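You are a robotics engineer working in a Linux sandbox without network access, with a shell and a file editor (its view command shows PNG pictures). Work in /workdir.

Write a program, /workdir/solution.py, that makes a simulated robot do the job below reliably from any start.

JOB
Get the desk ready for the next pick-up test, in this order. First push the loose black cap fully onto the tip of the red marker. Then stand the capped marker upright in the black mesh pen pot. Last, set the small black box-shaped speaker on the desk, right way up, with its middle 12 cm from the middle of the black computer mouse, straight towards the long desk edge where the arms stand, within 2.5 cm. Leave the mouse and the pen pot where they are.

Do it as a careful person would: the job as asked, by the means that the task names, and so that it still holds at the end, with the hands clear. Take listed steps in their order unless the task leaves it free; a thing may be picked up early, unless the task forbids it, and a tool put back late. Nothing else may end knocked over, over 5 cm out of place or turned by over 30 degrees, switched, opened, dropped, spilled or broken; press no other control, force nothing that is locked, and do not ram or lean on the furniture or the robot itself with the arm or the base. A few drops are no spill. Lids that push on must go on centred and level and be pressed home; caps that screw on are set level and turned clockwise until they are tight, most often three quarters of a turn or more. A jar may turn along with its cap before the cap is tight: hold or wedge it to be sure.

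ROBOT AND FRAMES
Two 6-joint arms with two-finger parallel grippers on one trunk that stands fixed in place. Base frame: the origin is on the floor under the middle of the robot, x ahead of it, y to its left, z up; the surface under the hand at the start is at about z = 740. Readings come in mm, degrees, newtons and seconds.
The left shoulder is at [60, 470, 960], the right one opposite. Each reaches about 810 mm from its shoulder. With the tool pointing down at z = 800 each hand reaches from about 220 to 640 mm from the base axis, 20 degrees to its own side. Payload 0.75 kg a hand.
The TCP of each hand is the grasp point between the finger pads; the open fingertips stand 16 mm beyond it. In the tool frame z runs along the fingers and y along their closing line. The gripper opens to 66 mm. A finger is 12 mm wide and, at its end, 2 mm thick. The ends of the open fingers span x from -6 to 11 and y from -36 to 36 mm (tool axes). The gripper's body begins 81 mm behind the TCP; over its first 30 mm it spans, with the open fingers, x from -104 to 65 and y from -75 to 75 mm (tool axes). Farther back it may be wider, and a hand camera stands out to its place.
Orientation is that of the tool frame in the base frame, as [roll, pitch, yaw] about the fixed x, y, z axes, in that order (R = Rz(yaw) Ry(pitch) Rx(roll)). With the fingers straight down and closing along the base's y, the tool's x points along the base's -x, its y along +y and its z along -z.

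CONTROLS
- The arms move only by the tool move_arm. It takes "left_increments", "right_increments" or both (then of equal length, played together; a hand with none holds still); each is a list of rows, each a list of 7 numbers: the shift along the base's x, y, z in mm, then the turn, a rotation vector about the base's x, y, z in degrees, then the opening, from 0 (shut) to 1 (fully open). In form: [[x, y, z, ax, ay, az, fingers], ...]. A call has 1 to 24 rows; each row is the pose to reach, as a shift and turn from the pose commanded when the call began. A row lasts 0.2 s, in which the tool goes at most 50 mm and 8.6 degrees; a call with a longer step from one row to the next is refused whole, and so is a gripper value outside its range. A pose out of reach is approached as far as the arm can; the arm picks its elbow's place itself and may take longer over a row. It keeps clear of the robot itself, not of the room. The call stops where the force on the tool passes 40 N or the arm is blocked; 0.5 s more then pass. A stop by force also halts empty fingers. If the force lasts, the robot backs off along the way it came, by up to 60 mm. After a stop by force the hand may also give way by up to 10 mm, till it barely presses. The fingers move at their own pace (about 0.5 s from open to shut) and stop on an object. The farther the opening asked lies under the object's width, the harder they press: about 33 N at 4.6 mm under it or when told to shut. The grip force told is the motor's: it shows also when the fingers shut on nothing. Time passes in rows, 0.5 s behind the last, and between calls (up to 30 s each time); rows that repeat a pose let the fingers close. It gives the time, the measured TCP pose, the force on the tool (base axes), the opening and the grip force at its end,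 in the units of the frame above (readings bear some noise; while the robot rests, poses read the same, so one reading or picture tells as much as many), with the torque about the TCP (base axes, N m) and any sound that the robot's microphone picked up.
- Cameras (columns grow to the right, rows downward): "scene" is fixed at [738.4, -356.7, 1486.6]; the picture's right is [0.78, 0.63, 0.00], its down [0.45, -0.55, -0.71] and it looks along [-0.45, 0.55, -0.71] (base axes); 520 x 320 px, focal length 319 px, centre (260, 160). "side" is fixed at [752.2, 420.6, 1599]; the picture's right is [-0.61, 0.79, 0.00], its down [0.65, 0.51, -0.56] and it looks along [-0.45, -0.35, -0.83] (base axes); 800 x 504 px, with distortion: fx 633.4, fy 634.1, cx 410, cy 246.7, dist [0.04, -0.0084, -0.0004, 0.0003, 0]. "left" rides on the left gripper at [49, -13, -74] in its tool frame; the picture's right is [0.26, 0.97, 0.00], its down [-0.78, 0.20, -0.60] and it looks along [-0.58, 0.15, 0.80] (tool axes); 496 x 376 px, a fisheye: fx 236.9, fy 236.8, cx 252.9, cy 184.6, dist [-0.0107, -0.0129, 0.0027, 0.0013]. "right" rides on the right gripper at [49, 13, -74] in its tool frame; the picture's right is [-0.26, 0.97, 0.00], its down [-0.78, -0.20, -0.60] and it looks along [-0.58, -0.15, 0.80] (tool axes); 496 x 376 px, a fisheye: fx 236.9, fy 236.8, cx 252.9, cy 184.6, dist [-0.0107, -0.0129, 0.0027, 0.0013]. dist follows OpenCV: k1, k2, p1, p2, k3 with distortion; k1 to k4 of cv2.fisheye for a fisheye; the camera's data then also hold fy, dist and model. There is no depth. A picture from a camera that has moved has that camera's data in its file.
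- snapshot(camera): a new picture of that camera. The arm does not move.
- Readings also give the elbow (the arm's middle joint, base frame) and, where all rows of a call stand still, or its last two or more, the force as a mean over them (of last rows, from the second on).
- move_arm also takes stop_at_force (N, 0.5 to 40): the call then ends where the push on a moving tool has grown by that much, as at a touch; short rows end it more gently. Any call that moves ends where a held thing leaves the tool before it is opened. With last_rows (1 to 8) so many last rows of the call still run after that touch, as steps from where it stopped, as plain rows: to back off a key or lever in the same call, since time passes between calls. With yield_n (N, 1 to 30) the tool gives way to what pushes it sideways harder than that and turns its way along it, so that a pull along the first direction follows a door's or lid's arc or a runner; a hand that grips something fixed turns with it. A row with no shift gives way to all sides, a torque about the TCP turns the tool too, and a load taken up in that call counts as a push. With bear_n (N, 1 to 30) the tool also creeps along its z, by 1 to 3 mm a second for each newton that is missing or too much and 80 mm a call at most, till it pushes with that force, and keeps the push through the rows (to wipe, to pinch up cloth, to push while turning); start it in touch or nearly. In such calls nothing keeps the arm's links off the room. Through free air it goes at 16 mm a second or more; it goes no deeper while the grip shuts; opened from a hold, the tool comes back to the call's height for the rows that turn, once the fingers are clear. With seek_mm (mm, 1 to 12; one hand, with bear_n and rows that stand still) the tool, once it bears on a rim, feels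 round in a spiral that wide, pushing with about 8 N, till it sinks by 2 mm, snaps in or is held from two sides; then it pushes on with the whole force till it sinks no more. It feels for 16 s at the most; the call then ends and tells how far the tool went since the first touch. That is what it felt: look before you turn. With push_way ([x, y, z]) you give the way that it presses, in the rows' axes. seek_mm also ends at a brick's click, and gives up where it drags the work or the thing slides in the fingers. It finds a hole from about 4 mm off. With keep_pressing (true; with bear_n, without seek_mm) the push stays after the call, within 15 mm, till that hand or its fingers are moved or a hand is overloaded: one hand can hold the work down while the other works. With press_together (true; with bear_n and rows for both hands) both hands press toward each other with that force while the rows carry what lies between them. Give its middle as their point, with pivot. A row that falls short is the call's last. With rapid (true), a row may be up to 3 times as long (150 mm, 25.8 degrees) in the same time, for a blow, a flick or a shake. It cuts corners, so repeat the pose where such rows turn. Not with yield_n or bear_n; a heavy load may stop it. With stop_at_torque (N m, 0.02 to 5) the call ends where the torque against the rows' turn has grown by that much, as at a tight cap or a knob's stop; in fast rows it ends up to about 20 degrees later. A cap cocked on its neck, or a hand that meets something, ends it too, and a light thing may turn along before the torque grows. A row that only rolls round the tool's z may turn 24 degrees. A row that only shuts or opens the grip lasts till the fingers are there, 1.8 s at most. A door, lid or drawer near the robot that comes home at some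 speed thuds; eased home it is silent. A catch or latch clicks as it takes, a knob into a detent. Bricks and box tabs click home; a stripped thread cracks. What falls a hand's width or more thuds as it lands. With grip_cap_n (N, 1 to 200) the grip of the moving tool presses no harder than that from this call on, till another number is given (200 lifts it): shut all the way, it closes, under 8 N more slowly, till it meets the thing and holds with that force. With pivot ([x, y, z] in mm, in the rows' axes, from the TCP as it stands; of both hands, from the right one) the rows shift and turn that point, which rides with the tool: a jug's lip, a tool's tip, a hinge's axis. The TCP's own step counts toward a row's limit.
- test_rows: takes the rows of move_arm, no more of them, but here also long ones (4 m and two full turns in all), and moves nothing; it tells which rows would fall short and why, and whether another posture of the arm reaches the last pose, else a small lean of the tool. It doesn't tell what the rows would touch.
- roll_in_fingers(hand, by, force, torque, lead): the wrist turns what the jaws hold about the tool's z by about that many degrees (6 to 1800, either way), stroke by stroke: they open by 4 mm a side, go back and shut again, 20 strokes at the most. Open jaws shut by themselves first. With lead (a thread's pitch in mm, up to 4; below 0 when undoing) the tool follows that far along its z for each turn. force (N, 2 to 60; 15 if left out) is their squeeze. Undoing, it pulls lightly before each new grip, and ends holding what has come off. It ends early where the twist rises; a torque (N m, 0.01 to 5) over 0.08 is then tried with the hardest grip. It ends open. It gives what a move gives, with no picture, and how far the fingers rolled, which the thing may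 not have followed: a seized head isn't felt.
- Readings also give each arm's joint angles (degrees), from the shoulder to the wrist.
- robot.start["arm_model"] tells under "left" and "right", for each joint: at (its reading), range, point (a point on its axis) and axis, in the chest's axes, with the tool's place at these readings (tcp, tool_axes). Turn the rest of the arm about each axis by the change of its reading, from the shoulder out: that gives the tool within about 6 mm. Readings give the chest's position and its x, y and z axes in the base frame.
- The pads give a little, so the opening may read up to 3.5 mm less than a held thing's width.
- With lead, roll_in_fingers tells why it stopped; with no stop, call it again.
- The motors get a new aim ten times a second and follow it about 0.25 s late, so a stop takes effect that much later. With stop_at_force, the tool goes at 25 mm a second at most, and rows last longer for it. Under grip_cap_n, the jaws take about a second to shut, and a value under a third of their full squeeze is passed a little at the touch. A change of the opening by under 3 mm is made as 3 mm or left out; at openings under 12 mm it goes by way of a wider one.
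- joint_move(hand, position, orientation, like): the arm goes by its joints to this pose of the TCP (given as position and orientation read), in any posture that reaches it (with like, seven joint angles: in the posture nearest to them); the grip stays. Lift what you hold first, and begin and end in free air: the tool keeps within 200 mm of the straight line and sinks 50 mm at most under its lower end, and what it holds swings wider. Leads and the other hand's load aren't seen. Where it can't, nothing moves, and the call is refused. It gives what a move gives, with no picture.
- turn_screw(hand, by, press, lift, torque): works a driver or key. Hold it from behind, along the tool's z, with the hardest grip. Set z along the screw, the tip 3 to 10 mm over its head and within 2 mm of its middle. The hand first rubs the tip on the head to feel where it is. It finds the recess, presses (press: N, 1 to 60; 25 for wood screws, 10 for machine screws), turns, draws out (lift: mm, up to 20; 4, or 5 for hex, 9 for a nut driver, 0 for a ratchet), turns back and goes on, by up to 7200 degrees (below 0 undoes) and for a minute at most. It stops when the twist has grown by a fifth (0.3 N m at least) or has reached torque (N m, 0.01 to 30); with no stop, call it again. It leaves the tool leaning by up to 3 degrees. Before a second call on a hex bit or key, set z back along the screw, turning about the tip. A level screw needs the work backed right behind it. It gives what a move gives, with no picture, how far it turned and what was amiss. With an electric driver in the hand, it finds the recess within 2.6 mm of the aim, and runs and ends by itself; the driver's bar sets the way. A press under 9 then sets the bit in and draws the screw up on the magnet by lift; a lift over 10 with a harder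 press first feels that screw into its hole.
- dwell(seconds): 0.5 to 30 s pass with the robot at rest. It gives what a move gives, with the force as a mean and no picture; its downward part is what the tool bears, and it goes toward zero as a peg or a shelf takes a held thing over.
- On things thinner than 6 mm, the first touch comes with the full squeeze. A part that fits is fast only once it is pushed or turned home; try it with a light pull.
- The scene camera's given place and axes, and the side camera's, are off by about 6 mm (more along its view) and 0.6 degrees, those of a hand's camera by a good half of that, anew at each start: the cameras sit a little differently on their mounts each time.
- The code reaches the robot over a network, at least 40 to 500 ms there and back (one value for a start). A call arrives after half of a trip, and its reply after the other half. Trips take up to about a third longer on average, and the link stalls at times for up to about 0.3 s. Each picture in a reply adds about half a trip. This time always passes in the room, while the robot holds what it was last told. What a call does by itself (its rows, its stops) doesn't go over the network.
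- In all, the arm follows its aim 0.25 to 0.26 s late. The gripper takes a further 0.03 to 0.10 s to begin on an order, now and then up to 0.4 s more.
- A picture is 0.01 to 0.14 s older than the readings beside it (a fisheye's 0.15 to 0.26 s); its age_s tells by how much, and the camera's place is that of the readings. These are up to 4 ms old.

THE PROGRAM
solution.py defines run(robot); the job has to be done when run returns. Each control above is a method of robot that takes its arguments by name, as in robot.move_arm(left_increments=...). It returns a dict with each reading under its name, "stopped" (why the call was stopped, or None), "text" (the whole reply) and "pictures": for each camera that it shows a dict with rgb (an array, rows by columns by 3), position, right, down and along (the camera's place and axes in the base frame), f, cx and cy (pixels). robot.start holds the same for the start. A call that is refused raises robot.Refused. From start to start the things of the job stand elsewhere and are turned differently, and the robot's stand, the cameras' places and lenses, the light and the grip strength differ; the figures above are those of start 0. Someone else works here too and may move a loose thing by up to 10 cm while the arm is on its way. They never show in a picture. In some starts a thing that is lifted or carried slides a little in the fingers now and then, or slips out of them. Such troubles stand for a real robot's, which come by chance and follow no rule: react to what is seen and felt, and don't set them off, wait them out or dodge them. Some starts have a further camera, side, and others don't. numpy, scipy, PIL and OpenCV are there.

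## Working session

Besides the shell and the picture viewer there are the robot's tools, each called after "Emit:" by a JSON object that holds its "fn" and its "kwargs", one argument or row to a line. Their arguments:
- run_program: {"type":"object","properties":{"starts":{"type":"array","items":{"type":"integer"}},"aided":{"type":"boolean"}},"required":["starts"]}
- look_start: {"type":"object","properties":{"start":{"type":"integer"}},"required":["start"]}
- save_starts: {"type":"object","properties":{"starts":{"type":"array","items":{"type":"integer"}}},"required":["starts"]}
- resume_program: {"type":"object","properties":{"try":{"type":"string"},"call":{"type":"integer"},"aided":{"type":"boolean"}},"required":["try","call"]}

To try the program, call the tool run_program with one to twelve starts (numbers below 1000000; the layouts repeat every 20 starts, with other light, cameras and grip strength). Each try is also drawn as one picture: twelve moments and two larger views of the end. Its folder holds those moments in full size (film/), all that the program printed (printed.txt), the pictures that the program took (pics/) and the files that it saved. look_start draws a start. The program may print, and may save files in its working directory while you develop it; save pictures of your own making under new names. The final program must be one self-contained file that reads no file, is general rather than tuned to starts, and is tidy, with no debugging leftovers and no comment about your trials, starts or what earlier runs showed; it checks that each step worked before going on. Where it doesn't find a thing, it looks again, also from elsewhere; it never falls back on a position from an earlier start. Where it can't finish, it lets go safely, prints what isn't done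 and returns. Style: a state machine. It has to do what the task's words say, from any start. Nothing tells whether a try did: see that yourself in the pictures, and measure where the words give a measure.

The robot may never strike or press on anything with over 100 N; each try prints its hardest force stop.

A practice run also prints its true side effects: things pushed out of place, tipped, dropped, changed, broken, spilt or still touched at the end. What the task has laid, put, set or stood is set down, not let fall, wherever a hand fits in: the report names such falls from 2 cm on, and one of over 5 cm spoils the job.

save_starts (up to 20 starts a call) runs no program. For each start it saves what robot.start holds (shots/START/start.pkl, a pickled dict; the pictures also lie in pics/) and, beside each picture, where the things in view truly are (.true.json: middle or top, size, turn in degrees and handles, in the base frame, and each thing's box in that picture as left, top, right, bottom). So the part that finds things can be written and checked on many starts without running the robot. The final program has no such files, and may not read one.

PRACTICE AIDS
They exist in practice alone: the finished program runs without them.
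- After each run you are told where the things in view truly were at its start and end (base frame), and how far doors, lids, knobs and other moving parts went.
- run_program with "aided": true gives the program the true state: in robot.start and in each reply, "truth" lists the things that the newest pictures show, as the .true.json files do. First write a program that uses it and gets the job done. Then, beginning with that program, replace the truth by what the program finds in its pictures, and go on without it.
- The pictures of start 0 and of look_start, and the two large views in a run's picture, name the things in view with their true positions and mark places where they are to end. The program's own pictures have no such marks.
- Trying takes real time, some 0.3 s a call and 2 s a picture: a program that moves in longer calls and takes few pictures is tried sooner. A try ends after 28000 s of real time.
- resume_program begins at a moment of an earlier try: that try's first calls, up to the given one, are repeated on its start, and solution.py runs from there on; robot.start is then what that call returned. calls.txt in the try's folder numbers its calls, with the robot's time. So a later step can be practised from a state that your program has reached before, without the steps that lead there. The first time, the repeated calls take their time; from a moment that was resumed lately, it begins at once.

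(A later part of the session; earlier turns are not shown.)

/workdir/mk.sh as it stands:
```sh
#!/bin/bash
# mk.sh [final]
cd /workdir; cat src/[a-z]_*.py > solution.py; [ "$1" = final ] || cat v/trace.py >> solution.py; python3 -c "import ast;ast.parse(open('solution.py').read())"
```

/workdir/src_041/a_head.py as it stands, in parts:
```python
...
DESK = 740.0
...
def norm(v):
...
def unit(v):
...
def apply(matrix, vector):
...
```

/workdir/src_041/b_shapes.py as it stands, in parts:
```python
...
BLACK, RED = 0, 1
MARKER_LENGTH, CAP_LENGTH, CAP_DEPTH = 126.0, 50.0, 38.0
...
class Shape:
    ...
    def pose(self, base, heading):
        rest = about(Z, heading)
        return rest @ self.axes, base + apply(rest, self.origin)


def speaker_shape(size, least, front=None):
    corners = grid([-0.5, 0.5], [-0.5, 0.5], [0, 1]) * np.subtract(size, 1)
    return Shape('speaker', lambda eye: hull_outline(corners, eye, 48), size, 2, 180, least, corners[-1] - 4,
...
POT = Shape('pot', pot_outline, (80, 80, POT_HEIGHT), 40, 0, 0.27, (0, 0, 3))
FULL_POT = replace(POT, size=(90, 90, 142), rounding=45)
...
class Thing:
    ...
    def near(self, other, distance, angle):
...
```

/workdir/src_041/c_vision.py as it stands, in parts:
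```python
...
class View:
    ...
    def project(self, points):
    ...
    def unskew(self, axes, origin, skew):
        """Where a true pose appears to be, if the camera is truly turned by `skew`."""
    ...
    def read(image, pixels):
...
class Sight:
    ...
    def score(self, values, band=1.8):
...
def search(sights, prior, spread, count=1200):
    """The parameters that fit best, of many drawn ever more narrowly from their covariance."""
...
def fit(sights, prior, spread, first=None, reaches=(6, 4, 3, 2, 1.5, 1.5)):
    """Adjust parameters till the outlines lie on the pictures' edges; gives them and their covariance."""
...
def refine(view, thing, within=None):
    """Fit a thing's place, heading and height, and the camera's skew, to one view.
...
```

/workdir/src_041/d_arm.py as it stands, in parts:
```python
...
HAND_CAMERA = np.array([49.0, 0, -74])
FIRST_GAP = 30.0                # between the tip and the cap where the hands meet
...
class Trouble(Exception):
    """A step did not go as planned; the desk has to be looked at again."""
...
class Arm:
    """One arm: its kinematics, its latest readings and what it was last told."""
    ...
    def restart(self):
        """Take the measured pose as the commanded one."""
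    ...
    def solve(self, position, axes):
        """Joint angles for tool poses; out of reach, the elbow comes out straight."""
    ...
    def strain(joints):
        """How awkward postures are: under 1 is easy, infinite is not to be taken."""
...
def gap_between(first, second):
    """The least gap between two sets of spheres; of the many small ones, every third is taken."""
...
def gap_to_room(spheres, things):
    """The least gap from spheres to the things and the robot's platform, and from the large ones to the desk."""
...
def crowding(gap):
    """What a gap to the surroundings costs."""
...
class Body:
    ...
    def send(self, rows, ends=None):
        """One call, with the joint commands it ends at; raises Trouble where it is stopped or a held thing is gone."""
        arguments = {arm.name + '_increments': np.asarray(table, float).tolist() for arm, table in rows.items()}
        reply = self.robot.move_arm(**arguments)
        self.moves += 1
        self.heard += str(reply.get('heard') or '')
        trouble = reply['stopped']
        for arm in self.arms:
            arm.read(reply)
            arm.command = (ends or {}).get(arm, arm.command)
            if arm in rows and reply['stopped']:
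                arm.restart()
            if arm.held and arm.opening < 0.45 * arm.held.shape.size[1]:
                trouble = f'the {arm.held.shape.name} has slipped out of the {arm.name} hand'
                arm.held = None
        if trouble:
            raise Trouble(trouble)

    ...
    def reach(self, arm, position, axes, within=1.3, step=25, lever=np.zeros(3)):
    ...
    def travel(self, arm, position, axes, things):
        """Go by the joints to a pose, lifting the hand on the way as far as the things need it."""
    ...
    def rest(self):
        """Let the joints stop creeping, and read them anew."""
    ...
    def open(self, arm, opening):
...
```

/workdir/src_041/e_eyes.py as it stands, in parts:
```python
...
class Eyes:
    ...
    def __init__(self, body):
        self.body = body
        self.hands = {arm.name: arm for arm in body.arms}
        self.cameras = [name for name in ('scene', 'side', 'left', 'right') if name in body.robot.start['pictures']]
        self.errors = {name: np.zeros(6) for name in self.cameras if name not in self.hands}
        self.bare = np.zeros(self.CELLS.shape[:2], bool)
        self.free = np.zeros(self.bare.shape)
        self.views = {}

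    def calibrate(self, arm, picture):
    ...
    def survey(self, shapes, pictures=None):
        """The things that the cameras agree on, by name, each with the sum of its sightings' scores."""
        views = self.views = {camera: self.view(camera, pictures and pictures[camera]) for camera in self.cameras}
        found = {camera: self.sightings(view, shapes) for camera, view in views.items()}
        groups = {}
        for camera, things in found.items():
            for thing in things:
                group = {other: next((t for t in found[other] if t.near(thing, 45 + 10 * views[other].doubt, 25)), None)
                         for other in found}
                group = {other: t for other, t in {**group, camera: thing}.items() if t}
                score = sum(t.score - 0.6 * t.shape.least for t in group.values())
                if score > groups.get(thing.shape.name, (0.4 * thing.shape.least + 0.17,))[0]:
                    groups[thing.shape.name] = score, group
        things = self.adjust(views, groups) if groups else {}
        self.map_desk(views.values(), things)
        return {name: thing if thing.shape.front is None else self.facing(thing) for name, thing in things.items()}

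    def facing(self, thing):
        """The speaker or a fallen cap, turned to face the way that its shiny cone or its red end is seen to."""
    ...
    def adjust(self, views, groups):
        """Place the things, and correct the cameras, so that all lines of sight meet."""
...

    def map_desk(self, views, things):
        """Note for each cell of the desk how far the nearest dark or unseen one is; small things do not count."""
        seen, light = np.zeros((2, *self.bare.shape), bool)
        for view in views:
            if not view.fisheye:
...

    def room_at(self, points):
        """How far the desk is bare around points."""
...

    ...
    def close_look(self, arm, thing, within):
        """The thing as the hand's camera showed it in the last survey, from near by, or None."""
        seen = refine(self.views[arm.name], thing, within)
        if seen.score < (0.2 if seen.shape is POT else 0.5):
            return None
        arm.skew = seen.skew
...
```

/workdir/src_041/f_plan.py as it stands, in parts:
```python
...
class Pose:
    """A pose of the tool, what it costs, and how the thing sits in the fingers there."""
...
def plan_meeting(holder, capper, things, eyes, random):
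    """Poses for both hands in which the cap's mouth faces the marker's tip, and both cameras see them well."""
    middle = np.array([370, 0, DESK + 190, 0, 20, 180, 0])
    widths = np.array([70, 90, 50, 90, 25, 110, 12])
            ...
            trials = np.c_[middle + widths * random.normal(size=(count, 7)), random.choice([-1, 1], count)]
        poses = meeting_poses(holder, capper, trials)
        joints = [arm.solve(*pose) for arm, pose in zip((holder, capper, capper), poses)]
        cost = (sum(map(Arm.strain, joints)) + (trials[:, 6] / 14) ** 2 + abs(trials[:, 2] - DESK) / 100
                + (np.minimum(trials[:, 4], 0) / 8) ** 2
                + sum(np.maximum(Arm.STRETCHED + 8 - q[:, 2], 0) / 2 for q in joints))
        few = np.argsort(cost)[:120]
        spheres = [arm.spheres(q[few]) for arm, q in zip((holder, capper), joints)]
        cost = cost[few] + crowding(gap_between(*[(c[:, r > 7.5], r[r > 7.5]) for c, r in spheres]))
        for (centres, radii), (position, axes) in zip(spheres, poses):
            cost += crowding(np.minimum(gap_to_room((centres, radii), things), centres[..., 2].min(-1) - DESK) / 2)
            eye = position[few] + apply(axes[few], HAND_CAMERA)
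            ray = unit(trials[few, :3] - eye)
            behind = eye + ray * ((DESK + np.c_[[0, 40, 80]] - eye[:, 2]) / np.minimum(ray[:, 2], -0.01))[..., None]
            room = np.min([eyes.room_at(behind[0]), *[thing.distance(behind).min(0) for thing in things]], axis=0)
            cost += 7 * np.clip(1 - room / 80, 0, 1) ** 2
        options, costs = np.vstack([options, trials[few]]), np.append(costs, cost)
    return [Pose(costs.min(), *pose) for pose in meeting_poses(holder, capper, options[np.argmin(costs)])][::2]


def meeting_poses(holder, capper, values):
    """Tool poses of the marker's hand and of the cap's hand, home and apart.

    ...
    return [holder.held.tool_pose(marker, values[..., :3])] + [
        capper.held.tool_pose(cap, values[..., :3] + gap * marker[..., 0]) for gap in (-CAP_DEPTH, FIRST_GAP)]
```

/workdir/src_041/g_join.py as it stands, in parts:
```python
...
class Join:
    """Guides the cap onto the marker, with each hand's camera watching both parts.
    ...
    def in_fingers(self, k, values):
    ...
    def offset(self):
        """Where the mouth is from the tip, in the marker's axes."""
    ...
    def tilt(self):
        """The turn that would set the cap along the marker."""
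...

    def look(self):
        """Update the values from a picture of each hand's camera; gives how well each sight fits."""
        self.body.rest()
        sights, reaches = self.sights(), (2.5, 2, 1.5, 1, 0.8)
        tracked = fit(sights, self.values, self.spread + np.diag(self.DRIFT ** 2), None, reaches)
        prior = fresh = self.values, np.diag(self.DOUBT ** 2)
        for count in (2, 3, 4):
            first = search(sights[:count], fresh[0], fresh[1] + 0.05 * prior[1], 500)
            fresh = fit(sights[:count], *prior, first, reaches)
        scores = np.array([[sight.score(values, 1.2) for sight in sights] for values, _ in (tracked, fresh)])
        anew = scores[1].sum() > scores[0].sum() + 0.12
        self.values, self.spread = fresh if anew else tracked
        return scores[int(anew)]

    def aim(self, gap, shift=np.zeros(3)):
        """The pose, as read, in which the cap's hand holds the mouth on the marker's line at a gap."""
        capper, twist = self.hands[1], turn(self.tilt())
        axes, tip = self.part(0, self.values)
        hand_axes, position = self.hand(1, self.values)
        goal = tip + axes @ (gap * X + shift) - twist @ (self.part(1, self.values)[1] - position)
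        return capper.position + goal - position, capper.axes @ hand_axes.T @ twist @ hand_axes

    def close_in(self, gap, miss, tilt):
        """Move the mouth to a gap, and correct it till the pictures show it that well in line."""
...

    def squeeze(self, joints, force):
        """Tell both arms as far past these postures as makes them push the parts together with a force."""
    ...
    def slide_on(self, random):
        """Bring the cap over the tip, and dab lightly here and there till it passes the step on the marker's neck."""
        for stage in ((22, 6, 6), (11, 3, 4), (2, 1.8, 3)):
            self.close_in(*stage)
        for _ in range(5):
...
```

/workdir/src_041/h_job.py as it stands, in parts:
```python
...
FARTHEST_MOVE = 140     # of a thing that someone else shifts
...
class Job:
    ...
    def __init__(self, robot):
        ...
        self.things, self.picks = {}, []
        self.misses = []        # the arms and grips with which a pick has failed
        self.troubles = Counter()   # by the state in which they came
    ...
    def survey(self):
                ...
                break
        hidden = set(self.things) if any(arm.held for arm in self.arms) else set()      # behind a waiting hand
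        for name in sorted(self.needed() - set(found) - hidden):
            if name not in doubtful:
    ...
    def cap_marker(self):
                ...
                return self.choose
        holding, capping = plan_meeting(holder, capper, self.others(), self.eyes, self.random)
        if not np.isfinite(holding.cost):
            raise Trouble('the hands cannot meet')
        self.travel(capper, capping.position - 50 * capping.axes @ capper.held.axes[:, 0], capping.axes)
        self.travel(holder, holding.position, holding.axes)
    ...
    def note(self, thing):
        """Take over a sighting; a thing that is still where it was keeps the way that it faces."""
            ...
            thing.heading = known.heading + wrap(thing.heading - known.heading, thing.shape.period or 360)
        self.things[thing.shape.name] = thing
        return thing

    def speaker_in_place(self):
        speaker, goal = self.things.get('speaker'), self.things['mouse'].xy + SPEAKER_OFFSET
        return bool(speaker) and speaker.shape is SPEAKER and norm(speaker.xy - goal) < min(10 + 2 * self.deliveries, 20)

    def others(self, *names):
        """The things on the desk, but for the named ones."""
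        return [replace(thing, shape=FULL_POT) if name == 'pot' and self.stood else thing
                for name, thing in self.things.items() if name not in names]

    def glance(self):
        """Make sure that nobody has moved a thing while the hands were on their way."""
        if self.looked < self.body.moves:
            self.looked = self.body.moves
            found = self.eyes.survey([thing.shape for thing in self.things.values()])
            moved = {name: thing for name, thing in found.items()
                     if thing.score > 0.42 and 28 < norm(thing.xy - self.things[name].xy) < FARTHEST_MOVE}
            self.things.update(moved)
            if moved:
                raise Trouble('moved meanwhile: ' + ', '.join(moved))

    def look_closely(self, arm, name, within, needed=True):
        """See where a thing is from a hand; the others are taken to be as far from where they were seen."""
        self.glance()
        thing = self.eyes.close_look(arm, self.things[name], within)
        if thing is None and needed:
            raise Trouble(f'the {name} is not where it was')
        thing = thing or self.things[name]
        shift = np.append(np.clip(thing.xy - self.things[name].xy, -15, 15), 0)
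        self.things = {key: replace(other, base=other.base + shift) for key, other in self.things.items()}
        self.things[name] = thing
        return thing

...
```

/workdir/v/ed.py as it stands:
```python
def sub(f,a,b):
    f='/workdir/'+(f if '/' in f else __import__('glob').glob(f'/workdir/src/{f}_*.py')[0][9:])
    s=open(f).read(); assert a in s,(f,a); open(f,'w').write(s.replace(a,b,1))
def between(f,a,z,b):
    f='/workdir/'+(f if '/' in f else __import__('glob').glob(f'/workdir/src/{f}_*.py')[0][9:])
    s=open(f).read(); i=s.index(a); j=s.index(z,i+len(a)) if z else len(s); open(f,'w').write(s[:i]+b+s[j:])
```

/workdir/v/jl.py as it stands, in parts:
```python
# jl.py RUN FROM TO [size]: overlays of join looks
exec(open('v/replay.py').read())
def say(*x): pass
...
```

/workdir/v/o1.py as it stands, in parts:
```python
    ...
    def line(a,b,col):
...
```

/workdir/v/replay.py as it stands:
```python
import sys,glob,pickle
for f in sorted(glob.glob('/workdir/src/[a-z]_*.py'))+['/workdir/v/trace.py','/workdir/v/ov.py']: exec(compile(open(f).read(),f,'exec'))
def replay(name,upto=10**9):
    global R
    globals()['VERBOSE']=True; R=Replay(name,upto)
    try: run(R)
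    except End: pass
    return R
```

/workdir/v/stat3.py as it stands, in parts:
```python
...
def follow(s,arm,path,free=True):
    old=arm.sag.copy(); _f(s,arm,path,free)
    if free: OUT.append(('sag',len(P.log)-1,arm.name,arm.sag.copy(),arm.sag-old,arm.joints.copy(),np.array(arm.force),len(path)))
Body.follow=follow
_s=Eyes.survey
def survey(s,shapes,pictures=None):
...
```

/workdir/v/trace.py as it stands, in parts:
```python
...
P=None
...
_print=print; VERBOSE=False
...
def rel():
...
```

```bash
cd /workdir && python3 - <<'E'
exec(open('v/ed.py').read())
sub('d',"""                arm.restart()
            if arm.held and""","""                arm.restart()
            elif any(key.startswith(f'{arm.name} hand out of reach') for key in reply):
                arm.command = arm.joints + arm.sag + arm.slack      # the robot has cut the command short
            if arm.held and""")
sub('d',"""        if free:
            arm.sag = lag - arm.slack
""","""        if free and arm.force[2] > 18:
            raise Trouble(f'something is under the {arm.name} hand')
        if free:
            arm.sag = lag - arm.slack
""")
sub('e',"""        self.free = np.zeros(self.bare.shape)
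        self.views = {}
""","""        self.free = np.zeros(self.bare.shape)
        self.views, self.found, self.light = {}, {}, None       # of the last survey
""")
sub('e',"""        things = self.adjust(views, groups) if groups else {}
        self.map_desk(views.values(), things)
        return {name: thing if thing.shape.front is None else self.facing(thing) for name, thing in things.items()}
""","""        self.found = self.adjust(views, groups) if groups else {}
        self.map_desk()
        return {name: thing if thing.shape.front is None else self.facing(thing) for name, thing in self.found.items()}
""")
between('e',"    def map_desk(","    def room_at(",'''    def map_desk(self):
        """Note for each cell of the desk how far the nearest dark or unseen one is; small things do not count."""
        seen, self.light = np.zeros((2, *self.bare.shape), bool)
        for view in self.views.values():
            if not view.fisheye:
                pixels = view.project(view.unskew(np.eye(3), self.CELLS, view.skew)[1])
                dark = cv2.dilate(view.maps[BLACK], np.ones((3, 3))) >= 0.45
                seen |= view.read(view.open, pixels) > 0.9
                self.light |= view.read(view.open * ~dark, pixels) > 0.9
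        self.bare = self.light | (self.bare & ~seen)
        for name in {'marker', 'cap', 'speaker'} & set(self.found):
            self.bare |= self.found[name].distance(self.CELLS) < self.found[name].shape.size[2] + 10
        self.free = self.CELL * cv2.distanceTransform(np.uint8(np.pad(self.bare, 1)), cv2.DIST_L2, 3)[1:-1, 1:-1]

    def gone(self, thing):
        """Whether the last survey has shown bare desk where a large dark thing was."""
        return self.light[norm(self.CELLS[..., :2] - thing.xy) < 22].mean() > 0.8

''')
sub('e',"""        seen = refine(self.views[arm.name], thing, within)
        if seen.score < (0.2 if seen.shape is POT else 0.5):
""","""        seen, name = refine(self.views[arm.name], thing, within), thing.shape.name
        confirmed = name in self.found and self.found[name].near(seen, 25, 25)
        if seen.score < (0.2 if name == 'pot' else 0.27 if confirmed else 0.5):
""")
sub('h',"""        self.misses = [] ""","""        self.lost = set()       # the names of things that have been moved, it is not yet known where to
        self.misses = [] """)
sub('h',"""        hidden = set(self.things) if any(arm.held for arm in self.arms) else set()      # behind a waiting hand
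""","""        hidden = set(self.things) - self.lost if any(arm.held for arm in self.arms) else set()  # by a waiting hand
""")
sub('h',"""        self.things[thing.shape.name] = thing
        return thing

    def speaker_in""","""        self.things[thing.shape.name] = thing
        self.lost.discard(thing.shape.name)
        return thing

    def speaker_in""")
between('h',"    def others(","    def look_closely(",'''    def others(self, *names):
        """The things on the desk, but for the named ones; a lost one fills all the room where it may be."""
        things = dict(self.things)
        if self.stood:
            things['pot'] = replace(things['pot'], shape=FULL_POT)
        for name in self.lost:
            things[name] = replace(things[name], shape=things[name].shape.widened(100))
        return [thing for name, thing in things.items() if name not in names]

    def glance(self):
        """Make sure that nobody has moved a thing while the hands were on their way."""
        if self.looked == self.body.moves:
            return
        self.looked = self.body.moves
        found, moved = self.eyes.survey([thing.shape for thing in self.things.values()]), []
        for name, known in list(self.things.items()):
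            distance = norm(found[name].xy - known.xy) if name in found else np.inf
            if 28 < distance < FARTHEST_MOVE:
                moved.append(name)
                self.note(found[name])
            elif distance > 28 and name in {'pot', 'mouse'} - self.lost and self.eyes.gone(known):
                moved.append(name)
                self.lost.add(name)
        if moved:
            raise Trouble('moved meanwhile: ' + ', '.join(moved))

''')
sub('b',"""        return rest @ self.axes, base + apply(rest, self.origin)
""","""        return rest @ self.axes, base + apply(rest, self.origin)

    def widened(self, margin):
        return replace(self, size=np.add(self.size, (2 * margin, 2 * margin, 0)), rounding=self.rounding + margin)
""")
between('f',"        poses = meeting_poses(holder, capper, trials)","def meeting_poses(",'''        poses = meeting_poses(holder, capper, trials)
        joints = [arm.solve(*pose) for arm, pose in zip(arms, poses)]
        cost = ((trials[:, 6] / 14) ** 2 + abs(trials[:, 2] - DESK) / 100 + (np.minimum(trials[:, 4], 0) / 8) ** 2
                + sum(Arm.strain(q) + np.maximum(Arm.STRETCHED + 8 - q[:, 2], 0) / 2 for q in joints[:3])
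                + 0.1 * Arm.strain(joints[3]))
        few = np.argsort(cost)[:160]
        spheres = [arm.spheres(q[few]) for arm, q in zip(arms, joints)]
        gaps = [np.minimum(gap_to_room(each, things), each[0][..., 2].min(-1) - DESK) for each in spheres]
        cost = (cost[few] + crowding(gap_between(*[(c[:, r > 7.5], r[r > 7.5]) for c, r in spheres[:2]]))
                + crowding(gaps[0] / 2) + crowding(np.min([gaps[1], gaps[2], gaps[3] + 10], axis=0) / 2))
        for position, axes in poses[:2]:
            eye = position[few] + apply(axes[few], HAND_CAMERA)
            ray = unit(trials[few, :3] - eye)
            behind = eye + ray * ((DESK + np.c_[[0, 40, 80]] - eye[:, 2]) / np.minimum(ray[:, 2], -0.01))[..., None]
            room = np.min([eyes.room_at(behind[0]), *[thing.distance(behind).min(0) for thing in things]], axis=0)
            cost += 7 * np.clip(1 - room / 80, 0, 1) ** 2
        options, costs = np.vstack([options, trials[few]]), np.append(costs, cost)
    return [Pose(costs.min(), *pose) for pose in meeting_poses(holder, capper, options[np.argmin(costs)])]


''')
sub('f','''    """Poses for both hands in which the cap's mouth faces the marker's tip, and both cameras see them well."""
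''','''    """The meeting poses in which the hands are at ease, and both cameras see the parts against bare desk."""
    arms = holder, capper, capper, capper
''')
sub('f','''"""Tool poses of the marker's hand and of the cap's hand, home and apart.''','''"""Tool poses of the marker's hand, and of the cap's hand with the cap home, just before the tip and well off it.''')
sub('f',"for gap in (-CAP_DEPTH, FIRST_GAP)]","for gap in (-CAP_DEPTH, FIRST_GAP, 80)]")
sub('h',"holding, capping = plan_meeting","holding, _, capping, waiting = plan_meeting")
sub('h',"self.travel(capper, capping.position - 50 * capping.axes @ capper.held.axes[:, 0], capping.axes)","self.travel(capper, waiting.position, waiting.axes)")
E
./mk.sh; grep -n "self.light" src/*.py | head -20
```

```text
src/c_vision.py:27:        self.light = value / bright
src/c_vision.py:28:        self.maps = [np.clip((0.72 - self.light) / 0.42, 0, 1), np.clip((redness - tint - 0.07) / 0.28, 0, 1)]
src/e_eyes.py:15:        self.views, self.found, self.light = {}, {}, None       # of the last survey
src/e_eyes.py:134:        seen, self.light = np.zeros((2, *self.bare.shape), bool)
src/e_eyes.py:140:                self.light |= view.read(view.open * ~dark, pixels) > 0.9
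src/e_eyes.py:141:        self.bare = self.light | (self.bare & ~seen)
src/e_eyes.py:148:        return self.light[norm(self.CELLS[..., :2] - thing.xy) < 22].mean() > 0.8
src/g_join.py:17:        self.light_behind = cv2.dilate(dark, np.ones((5, 5))) < 0.5
src/g_join.py:69:        for_cap.open = for_cap.open * self.light_behind
```

```bash
cd /workdir && grep -h "look\|!!\|== cap" runs/041_start52/trace.txt | cut -c1-150 | head -24; echo; grep -h "look\|!!\|== cap\|stroke" runs/041_start65/trace.txt | cut -c1-150 | head -24; python3 v/stuck.py 041 2>&1 | tail; grep -h "place_speaker" -B3 -A12 runs/041_start40/trace.txt | cut -c1-170 | head -70
```

```text
!! fetch_parts: the marker is not where it was
[82 170s] == cap_marker
[109 211s]    look 0.91 0.75 0.00 0.00 off [21.   1.6 -1.6] t1.8 true d 55 dp [0. 0. 0.] sk [-0. -0. -0. -0. -0. -0.]
!! cap_marker: the hand cameras do not show both the cap and the marker
[126 239s] == cap_marker
[148 278s]    look 0.92 0.79 0.00 0.31 off [ -0.9   0.8 -16.7] t3.0 true d 11 dp [-20.1  -9.4  -8.9] sk [ 1.7 -1.3 -2.2  0.2  0.1 -0.8]
!! cap_marker: the hand cameras do not show both the cap and the marker
[164 308s] == cap_marker
[186 349s]    look 0.92 0.61 0.57 0.40 off [ -0.4  -8.8 -17.9] t7.6 true d 0 dp [-17.   -2.1 -15.2] sk [ 2.2 -0.5 -2.5  0.4 -0.8 -0.3]
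[190 353s]    look 0.92 0.61 0.49 0.00 off [22.5 -1.9 -2.4] t0.2 true d 20 dp [-15.4  -2.6 -13.2] sk [ 2.8 -1.3 -3.8  1.5 -2.5 -1.1]
[194 356s]    look 0.92 0.64 0.61 0.28 off [ 8.6 -2.4 -1.1] t0.3 true d 8 dp [-16.5  -1.9 -14.9] sk [ 1.7 -2.6 -3.7  1.  -2.7 -0.6]
[201 362s]    look 0.92 0.77 0.55 0.33 off [ 0.5 -2.1 -1.1] t5.4 true d 2 dp [-15.9  -2.  -10.5] sk [ 1.5 -2.9 -3.2  0.6 -1.9 -1. ]
[207 369s]    look 0.89 0.78 0.51 0.29 off [ 1.4 -1.6  0.1] t0.9 true d 2 dp [-16.1  -2.  -11. ] sk [ 1.3 -3.1 -3.2  0.7 -2.2 -0.9]
[215 377s]    look 0.84 0.78 0.38 0.36 off [-10.2  -2.9  -2.4] t1.2 true d -10 dp [-16.2  -1.3 -12.2] sk [ 1.1 -2.8 -2.8  0.2 -1.8 -0.9]
[223 384s]    look 0.85 0.79 0.42 0.48 off [-8.1 -0.4 -0.5] t1.6 true d -8 dp [-16.4  -1.4 -12. ] sk [ 1.2 -3.1 -2.7 -0.1 -1.6 -1.1]
[233 400s]    look 0.63 0.66 0.74 0.17 off [-37.9  -0.9  -0.3] t0.9 true d -38 dp [-15.9  -0.7 -11.7] sk [ 1.1 -2.8 -3.   0.1 -2.  -0.6]
!! The desk is ready.
!! 350 calls, picks ['marker', 'cap', 'speaker'] pecks 2

!! fetch_parts: moved meanwhile: marker
[144 278s] == cap_marker
[171 323s]    look 0.69 0.74 0.65 0.28 off [ 23.1   9.3 -11.1] t12.6 true d 22 dp [-3.3  3.7  4.8] sk [ 0.9 -1.  -3.  -1.9  2.   1.6]
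[176 330s]    look 0.70 0.78 0.59 0.01 off [14.9 -4.3 -2.2] t2.0 true d 17 dp [-7.1  2.1  3.1] sk [ 1.3 -1.3 -3.7 -1.9  2.   1.9]
[180 335s]    look 0.70 0.77 0.55 0.00 off [23.4 -0.3 -0.6] t0.3 true d 25 dp [-7.3  1.8  2.8] sk [ 1.3 -1.3 -3.9 -1.6  1.9  1.7]
[185 340s]    look 0.70 0.75 0.61 0.23 off [14.9  2.9  0.3] t1.2 true d 12 dp [-5.2  3.8  5.9] sk [ 1.2 -1.3 -3.5 -1.7  2.2  1.3]
[193 349s]    look 0.70 0.74 0.61 0.30 off [10.   0.4  0.5] t0.9 true d 8 dp [-5.2  3.5  6. ] sk [ 1.3 -1.4 -3.5 -1.7  2.3  1.2]
[198 355s]    look 0.67 0.75 0.54 0.42 off [ 1.7 -1.2 -0.4] t0.5 true d 1 dp [-5.2  2.9  4.9] sk [ 1.1 -1.1 -3.3 -1.7  2.4  1. ]
[203 361s]    look 0.61 0.75 0.49 0.45 off [-7.9  2.6  5.4] t7.0 true d -8 dp [-5.5  1.1  5.4] sk [ 0.6 -0.6 -2.7 -1.3  1.9  0.7]
[209 369s]    look 0.66 0.85 0.44 0.41 off [-8.   2.5  5.2] t3.9 true d -7 dp [-3.5  1.3  6.8] sk [ 0.9 -1.  -2.3 -1.8  2.5  0.5]
[217 378s]    look 0.63 0.83 0.44 0.51 off [-8.8 -8.1 -2.9] t5.2 true d -7 dp [-2.4  0.4  7.8] sk [ 1.  -1.4 -0.9 -1.9  3.1 -0.5]
[225 385s]    look 0.56 0.77 0.42 0.40 off [-9.3 -3.5 -5.1] t0.8 true d -8 dp [-2.7  1.1  7.5] sk [ 1.  -1.3 -0.8 -1.3  3.4 -0.5]
[230 390s]    look 0.58 0.77 0.42 0.42 off [-9.6 -3.4 -5.7] t3.7 true d -7 dp [-2.4  0.5  7.8] sk [ 1.  -1.4 -0.4 -1.3  3.5 -0.8]
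!! cap_marker: the cap does not come into line with the marker
[247 424s] == cap_marker
[268 463s]    look 0.68 0.75 0.68 0.37 off [23.9  9.9 -4.7] t7.1 true d 23 dp [-3.1  4.5  4.8] sk [ 1.1 -0.9 -2.5 -2.   1.8  1.1]
[272 466s]    look 0.69 0.75 0.58 0.28 off [20.9 -0.1 -1.7] t0.2 true d 19 dp [-4.6  4.8  5.2] sk [ 1.1 -1.1 -2.3 -1.6  2.2  1.7]
[276 470s]    look 0.69 0.75 0.62 0.44 off [10.6 -0.3 -0.1] t0.2 true d 9 dp [-5.   4.5  4.7] sk [ 0.9 -1.2 -2.2 -1.6  2.3  1.8]
[284 477s]    look 0.65 0.76 0.55 0.57 off [0.8 0.3 1.4] t1.1 true d -0 dp [-5.   4.7  4.5] sk [ 0.8 -0.9 -2.2 -1.7  2.2  1.8]
[289 482s]    look 0.58 0.76 0.43 0.49 off [-8.4 -1.2 -0.9] t0.6 true d -9 dp [-4.7  4.   4.6] sk [ 0.8 -0.9 -2.3 -1.4  2.3  1.7]
[290 485s]    stroke -19 [-18.9   0.1  -0.6] [-7.4, 8.4, -0.9]
[291 487s]    stroke -27 [-26.2   0.5   0.1] [-7.1, 8.7, -3.0]
[298 495s]    look 0.27 0.66 0.67 0.21 off [-38.2  -0.7  -0.7] t1.1 true d -38 dp [-4.9  3.6  3.9] sk [ 1.1 -1.3 -2.5 -1.7  2.8  1.9]
!! The desk is ready.
041_start46 l -43, 33.6 ok
041_start52 l -43, 34.1 ok
041_start58 l -35, 44.2 ok
041_start59 l -43, 33.2 ok|r -10, 33.2 ok
041_start60 
041_start61 l -35, 33.7 ok
041_start62 l -24, 33.2 ok|r -10, 31.8 ok
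041_start63 
041_start64 l -35, 33.1 ok
041_start65 r -43, 45.8 ok
[193 373s]    close spe [589. 204.] h121 s0.82 e[-2. -5.] z-2 skew [-3.   0.2  1.3]
[200 390s]    touch -0.1 [-20.8, 9.3, 13.2]
[202 394s]    shut left 33.2 27.2
[203 396s] == place_speaker
[207 396s]    seen mou 0.39 e11
!! place_speaker: the speaker has slipped out of the left hand
[208 407s] == recover
[208 407s] == survey
[212 407s]    seen mou 1.16 e7 | pot 0.49 e5
[218 421s]    seen mou 1.36 e6 | pot 0.89 e5
[223 430s]    seen mou 1.87 e5 | pot 0.88 e5 | spe 1.35 e5 | mar 0.35 e52
[223 430s]    red_in True
[223 430s] == turn_speaker
[223 430s] == take speaker right 16.4 (-10, 5, -24, 20, -35, -43) ['left', 'right']
[228 448s]    seen mou 1.34 e6 | pot 0.82 e5 | spe 0.93 e5
[233 460s]    seen mou 1.28 e7 | pot 0.82 e7 | spe 1.45 e7
[233 460s]    close spe [442.   1.] h131 s0.82 e[ 5. -8.] z-3 skew [-0.  -3.   1.6]
[238 471s]    seen mou 0.90 e7 | pot 0.96 e6 | spe 1.45 e7
--
[357 685s]    close spe [415.  57.] h-159 s0.75 e[ 10. -11.] z-1 skew [ 0.3 -2.7  2.2]
[366 707s]    touch 1.1 [-0.5, 0.6, 8.2]
[368 710s]    shut right 33.2 26.3
[369 714s] == place_speaker
[373 714s]    seen mou 0.87 e7 | pot 0.79 e6
[378 724s]    seen mou 0.88 e7 | pot 0.80 e6
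[379 724s]    in_fingers [(0.81, array([-1.2,  0.2, -1.4,  0.8,  0.1])), (0.94, array([-6. ,  0. , -4.4,  5.2, -0. ]))]
[388 748s]    touch -4.9 [6.2, 10.6, 5.6]
[393 756s]    in_fingers [(0.48, array([13.3,  0. , -2.5, -8. ,  0.1])), (0.72, array([  2.9,  -0.3, -12.6,   0.2,  -0.3]))]
[395 762s] == survey
[399 762s]    seen mou 1.40 e8 | pot 0.79 e7 | spe 1.64 e9
[404 771s]    seen mou 1.86 e8 | pot 0.89 e6 | spe 1.92 e8
[409 783s]    seen mou 1.89 e5 | pot 0.87 e5 | spe 1.81 e6 | mar 0.34 e54
[409 783s]    red_in True
!! The desk is ready.
!! 410 calls, picks ['marker', 'cap', 'speaker', 'speaker', 'speaker', 'speaker'] pecks 1
```

```bash
cd /workdir && sed -i "s#glob.glob('/workdir/src/\[a-z\]_\*.py')#glob.glob('/workdir/'+__import__('os').environ.get('SRC','src')+'/[a-z]_*.py')#" v/replay.py && cat v/replay.py | head -3 && cat v/jl.py && cat > v/t1.py <<'E'
exec(open('v/replay.py').read())
import dill
E
cat > v/t1.py <<'E'
exec(open('v/replay.py').read())
name=sys.argv[1]; calls=list(map(int,sys.argv[2:]))
def say(*a): pass
_s=Join.sights
def sights(s):
    r=_s(s)
    if len(P.log)-1 in calls:
        reaches=(2.5,2,1.5,1,0.8)
        for wide,n in ((1,500),(2,500),(2,1500),(2.5,1500)):
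            t=time.time()
            D=s.DOUBT.copy(); D[10:13]*=wide
            prior=fresh=s.values,np.diag(D**2)
            for count in (2,3,4):
                first=search(r[:count],fresh[0],fresh[1]+0.05*np.diag(s.DOUBT**2),n)
                fresh=fit(r[:count],*prior,first,reaches)
            _print(len(P.log)-1,wide,n,[round(float(x.score(fresh[0],1.2)),2) for x in r],fresh[0][10:],rel(),round(time.time()-t,1))
    return r
Join.sights=sights
replay(name,max(calls))
E
export OMP_NUM_THREADS=1; (SRC=src_041 python3 v/t1.py 041_start52 109 148 186 &  SRC=src_041 python3 v/mont.py 041_start52 108 109 147 148; wait)
```

```text
import sys,glob,pickle
for f in sorted(glob.glob('/workdir/'+__import__('os').environ.get('SRC','src')+'/[a-z]_*.py'))+['/workdir/v/trace.py','/workdir/v/ov.py']: exec(compile(open(f).read(),f,'exec'))
def replay(name,upto=10**9):
# jl.py RUN FROM TO [size]: overlays of join looks
exec(open('v/replay.py').read())
def say(*x): pass
ims=[]; want=[int(x) for x in sys.argv[2:]]; b=max(want)
_s=Join.sights
def sights(s):
    s.last=_s(s); s.before=s.values; return s.last
Join.sights=sights
_l=Join.look
def look(s,*x,**k):
    r=_l(s,*x,**k)
    if R.i in want:
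        for k,idx in((0,(0,3)),(1,(1,2))):
            rgb=R.rgb[s.hands[k].name]; v=s.last[idx[0]].view; K=1.6
            im=cv2.resize(np.clip(rgb.astype(float)**0.7*5.3,0,255).astype(np.uint8)[...,::-1],None,fx=K,fy=K,interpolation=cv2.INTER_CUBIC)
            m=cv2.resize(v.open,im.shape[1::-1])<0.5; im[m]=(im[m]*0.7+[60,0,0]).astype(np.uint8)
            for i in idx:
                for vals,col in((s.before,(0,255,255)),(s.values,(0,255,0))):
                    for p in v.project(placed(v,s.last[i].outline,*s.last[i].pose(vals))[0]): cv2.circle(im,tuple(((p+.5)*K-.5).round().astype(int)),1,col,-1)
            im=im[:400,190:610].copy(); cv2.putText(im,f'{R.i} {s.hands[k].name} {r[idx[0]]:.2f} {r[idx[1]]:.2f}',(3,390),0,0.5,(255,255,255),1); ims.append(im)
    return r
Join.look=look
replay(sys.argv[1],b); sheet(ims[:6],min(len(ims),4) if len(ims)<5 else 3,'v/a.png')
fetch_parts: the marker is not where it was
109 1 500 [0.91, 0.75, 0.0, 0.0] [ 0.  0.  0. -0. -0. -0.  0.  0.  0.] true d 55 0.3
109 2 500 [0.91, 0.75, 0.0, 0.0] [ 0.  0.  0. -0. -0. -0. -0.  0.  0.] true d 55 0.3
109 2 1500 [0.91, 0.75, 0.0, 0.0] [ 0.  0.  0. -0.  0. -0.  0.  0.  0.] true d 55 0.8
109 2.5 1500 [0.91, 0.75, 0.0, 0.0] [ 0.  0.  0. -0.  0. -0.  0. -0. -0.] true d 55 0.8
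cap_marker: the hand cameras do not show both the cap and the marker
148 1 500 [0.92, 0.79, 0.0, 0.31] [-20.1  -9.4  -8.9   1.7  -1.3  -2.2   0.2   0.1  -0.8] true d 11 0.2
148 2 500 [0.92, 0.78, 0.4, 0.38] [-26.    5.7 -22.2   0.4  -1.2  -1.4   0.8   0.4  -0.3] true d 11 0.2
148 2 1500 [0.92, 0.78, 0.4, 0.37] [-26.    5.7 -22.2   0.4  -1.2  -1.4   0.9   0.4  -0.3] true d 11 0.7
148 2.5 1500 [0.92, 0.78, 0.4, 0.38] [-26.5   5.8 -22.8   0.2  -1.1  -1.1   0.6   0.6   0. ] true d 11 0.7
cap_marker: the hand cameras do not show both the cap and the marker
186 1 500 [0.92, 0.61, 0.57, 0.4] [-17.   -2.1 -15.2   2.2  -0.5  -2.5   0.4  -0.8  -0.3] true d 0 0.2
186 2 500 [0.92, 0.6, 0.56, 0.4] [-18.2  -1.6 -18.2   1.1  -0.   -1.6  -0.3  -0.4   0.8] true d 0 0.2
186 2 1500 [0.92, 0.58, 0.55, 0.4] [-18.1  -1.8 -18.5   1.1  -0.   -1.6  -0.3  -0.4   0.9] true d 0 0.6
186 2.5 1500 [0.92, 0.57, 0.55, 0.4] [-18.3  -1.8 -19.    0.9   0.   -1.5  -0.4  -0.3   1.1] true d 0 0.7
```

View /workdir/v/a.png

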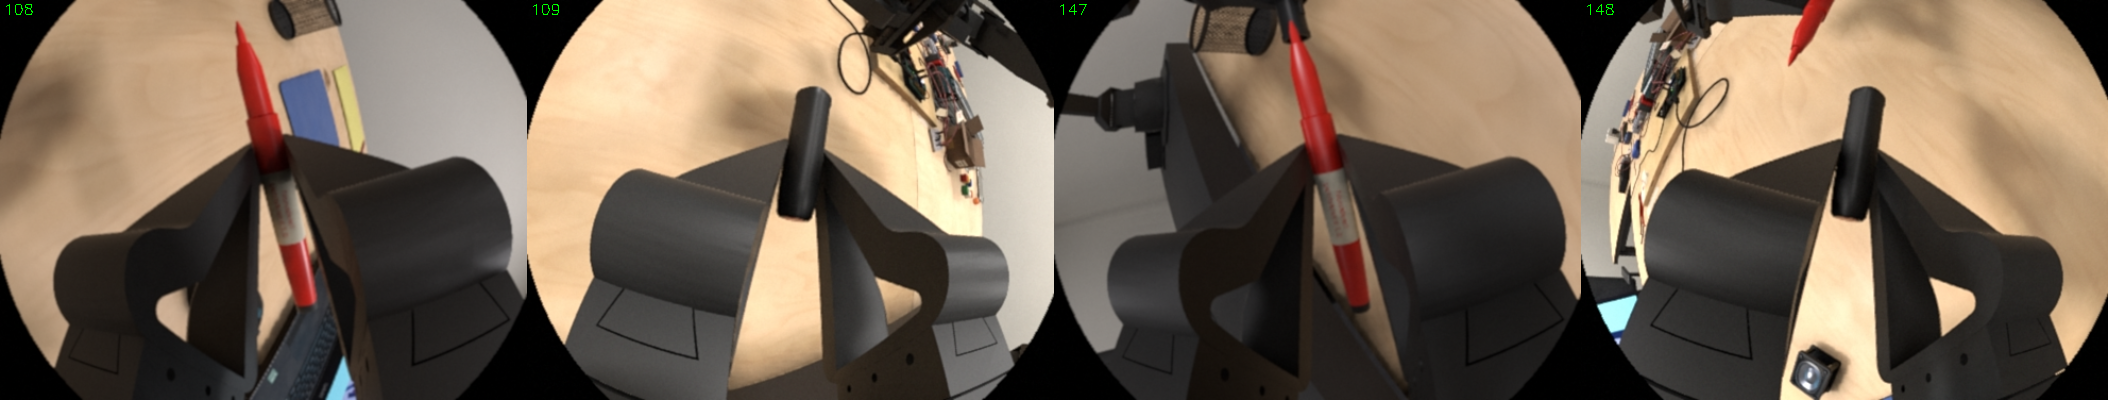

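```bash
cd /workdir && python3 - <<'E'
exec(open('v/ed.py').read())
between('g',"    def look(self):","    def aim(",'''    def look(self):
        """Update the values from a picture of each hand's camera; gives how well each sight fits."""
        self.body.rest()
        sights, reaches = self.sights(), (2.5, 2, 1.5, 1, 0.8)
        best = fit(sights, self.values, self.spread + np.diag(self.DRIFT ** 2), None, reaches)
        scores = np.array([sight.score(best[0], 1.2) for sight in sights])
        for widening in (1, 2.2):
            prior = fresh = self.values, np.diag((self.DOUBT * np.repeat([1, widening, 1], [10, 3, 6])) ** 2)
            for count in (2, 3, 4):
                first = search(sights[:count], fresh[0], fresh[1] + 0.05 * np.diag(self.DOUBT ** 2), 500)
                fresh = fit(sights[:count], *prior, first, reaches)
            fresh_scores = np.array([sight.score(fresh[0], 1.2) for sight in sights])
            if fresh_scores.sum() > scores.sum() + 0.12:
                best, scores = fresh, fresh_scores
            if scores[2] > 0.3:
                break
        self.values, self.spread = best
        return scores

''')
between('g',"    def close_in(","    def squeeze(",'''    def move_to(self, gap, within):
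        """Move the mouth to a gap and look; gives whether the pictures show the parts well enough for that gap."""
        self.body.reach(self.hands[1], *self.aim(gap), within, 8, self.in_fingers(1, self.values)[1])
        scores = self.look()
        return min(scores[:3]) > 0.22 and (gap > 0 or scores[3] > 0.1)

    def close_in(self, gap, miss, tilt):
        """Move the mouth to a gap, and correct it till the pictures show it that well in line."""
        for attempt in range(5):
            if not self.move_to(gap, max(0.5 * miss, 1.2)):
                raise Trouble('the hand cameras have lost sight of the cap or the marker')
            error = self.offset() - gap * X
            if abs(error[0]) < 3.5 and norm(error[1:]) < miss + 0.4 * attempt and norm(self.tilt()) < tilt + attempt:
                return
        raise Trouble('the cap does not come into line with the marker')

''')
sub('g',"""        for stage in ((22, 6, 6), (11, 3, 4), (2, 1.8, 3)):
""","""        if not any(self.move_to(gap, 3) for gap in (24, 12, 1)):
            raise Trouble('the hand cameras do not show both the cap and the marker')
        if norm(self.offset()[1:]) > 0.5 * self.offset()[0]:
            self.close_in(18, 6, 6)
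        for stage in ((11, 3, 4), (2, 1.8, 3)):
""")
E
./mk.sh; sed -n '/def slide_on/,/def press/p' src/g_join.py
```

```text
    def slide_on(self, random):
        """Bring the cap over the tip, and dab lightly here and there till it passes the step on the marker's neck."""
        if not any(self.move_to(gap, 3) for gap in (24, 12, 1)):
            raise Trouble('the hand cameras do not show both the cap and the marker')
        if norm(self.offset()[1:]) > 0.5 * self.offset()[0]:
            self.close_in(18, 6, 6)
        for stage in ((11, 3, 4), (2, 1.8, 3)):
            self.close_in(*stage)
        for _ in range(5):
            self.close_in(-8, 1.8, 2.5)
            shift = np.zeros(3)
            for attempt in range(6):
                trial = np.append(0, random.normal(0, 0.4 if attempt else 0, 2))
                self.stroke((-7, -7, -7, -9, -11, -13, -15, -17, -19), shift + trial)
                if self.offset()[0] < -16.5:
                    self.stroke((-21, -24, -27), shift)
                    if self.offset()[0] < -21:
                        return
                if norm(self.tilt()) > 5 or norm(self.offset()[1:]) > 4:
                    break
                shift[1:] -= 0.3 * (self.offset() - trial)[1:]
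            self.stroke((-12, -7, -7))
        raise Trouble('the cap catches on the marker')

    def press(self):
```

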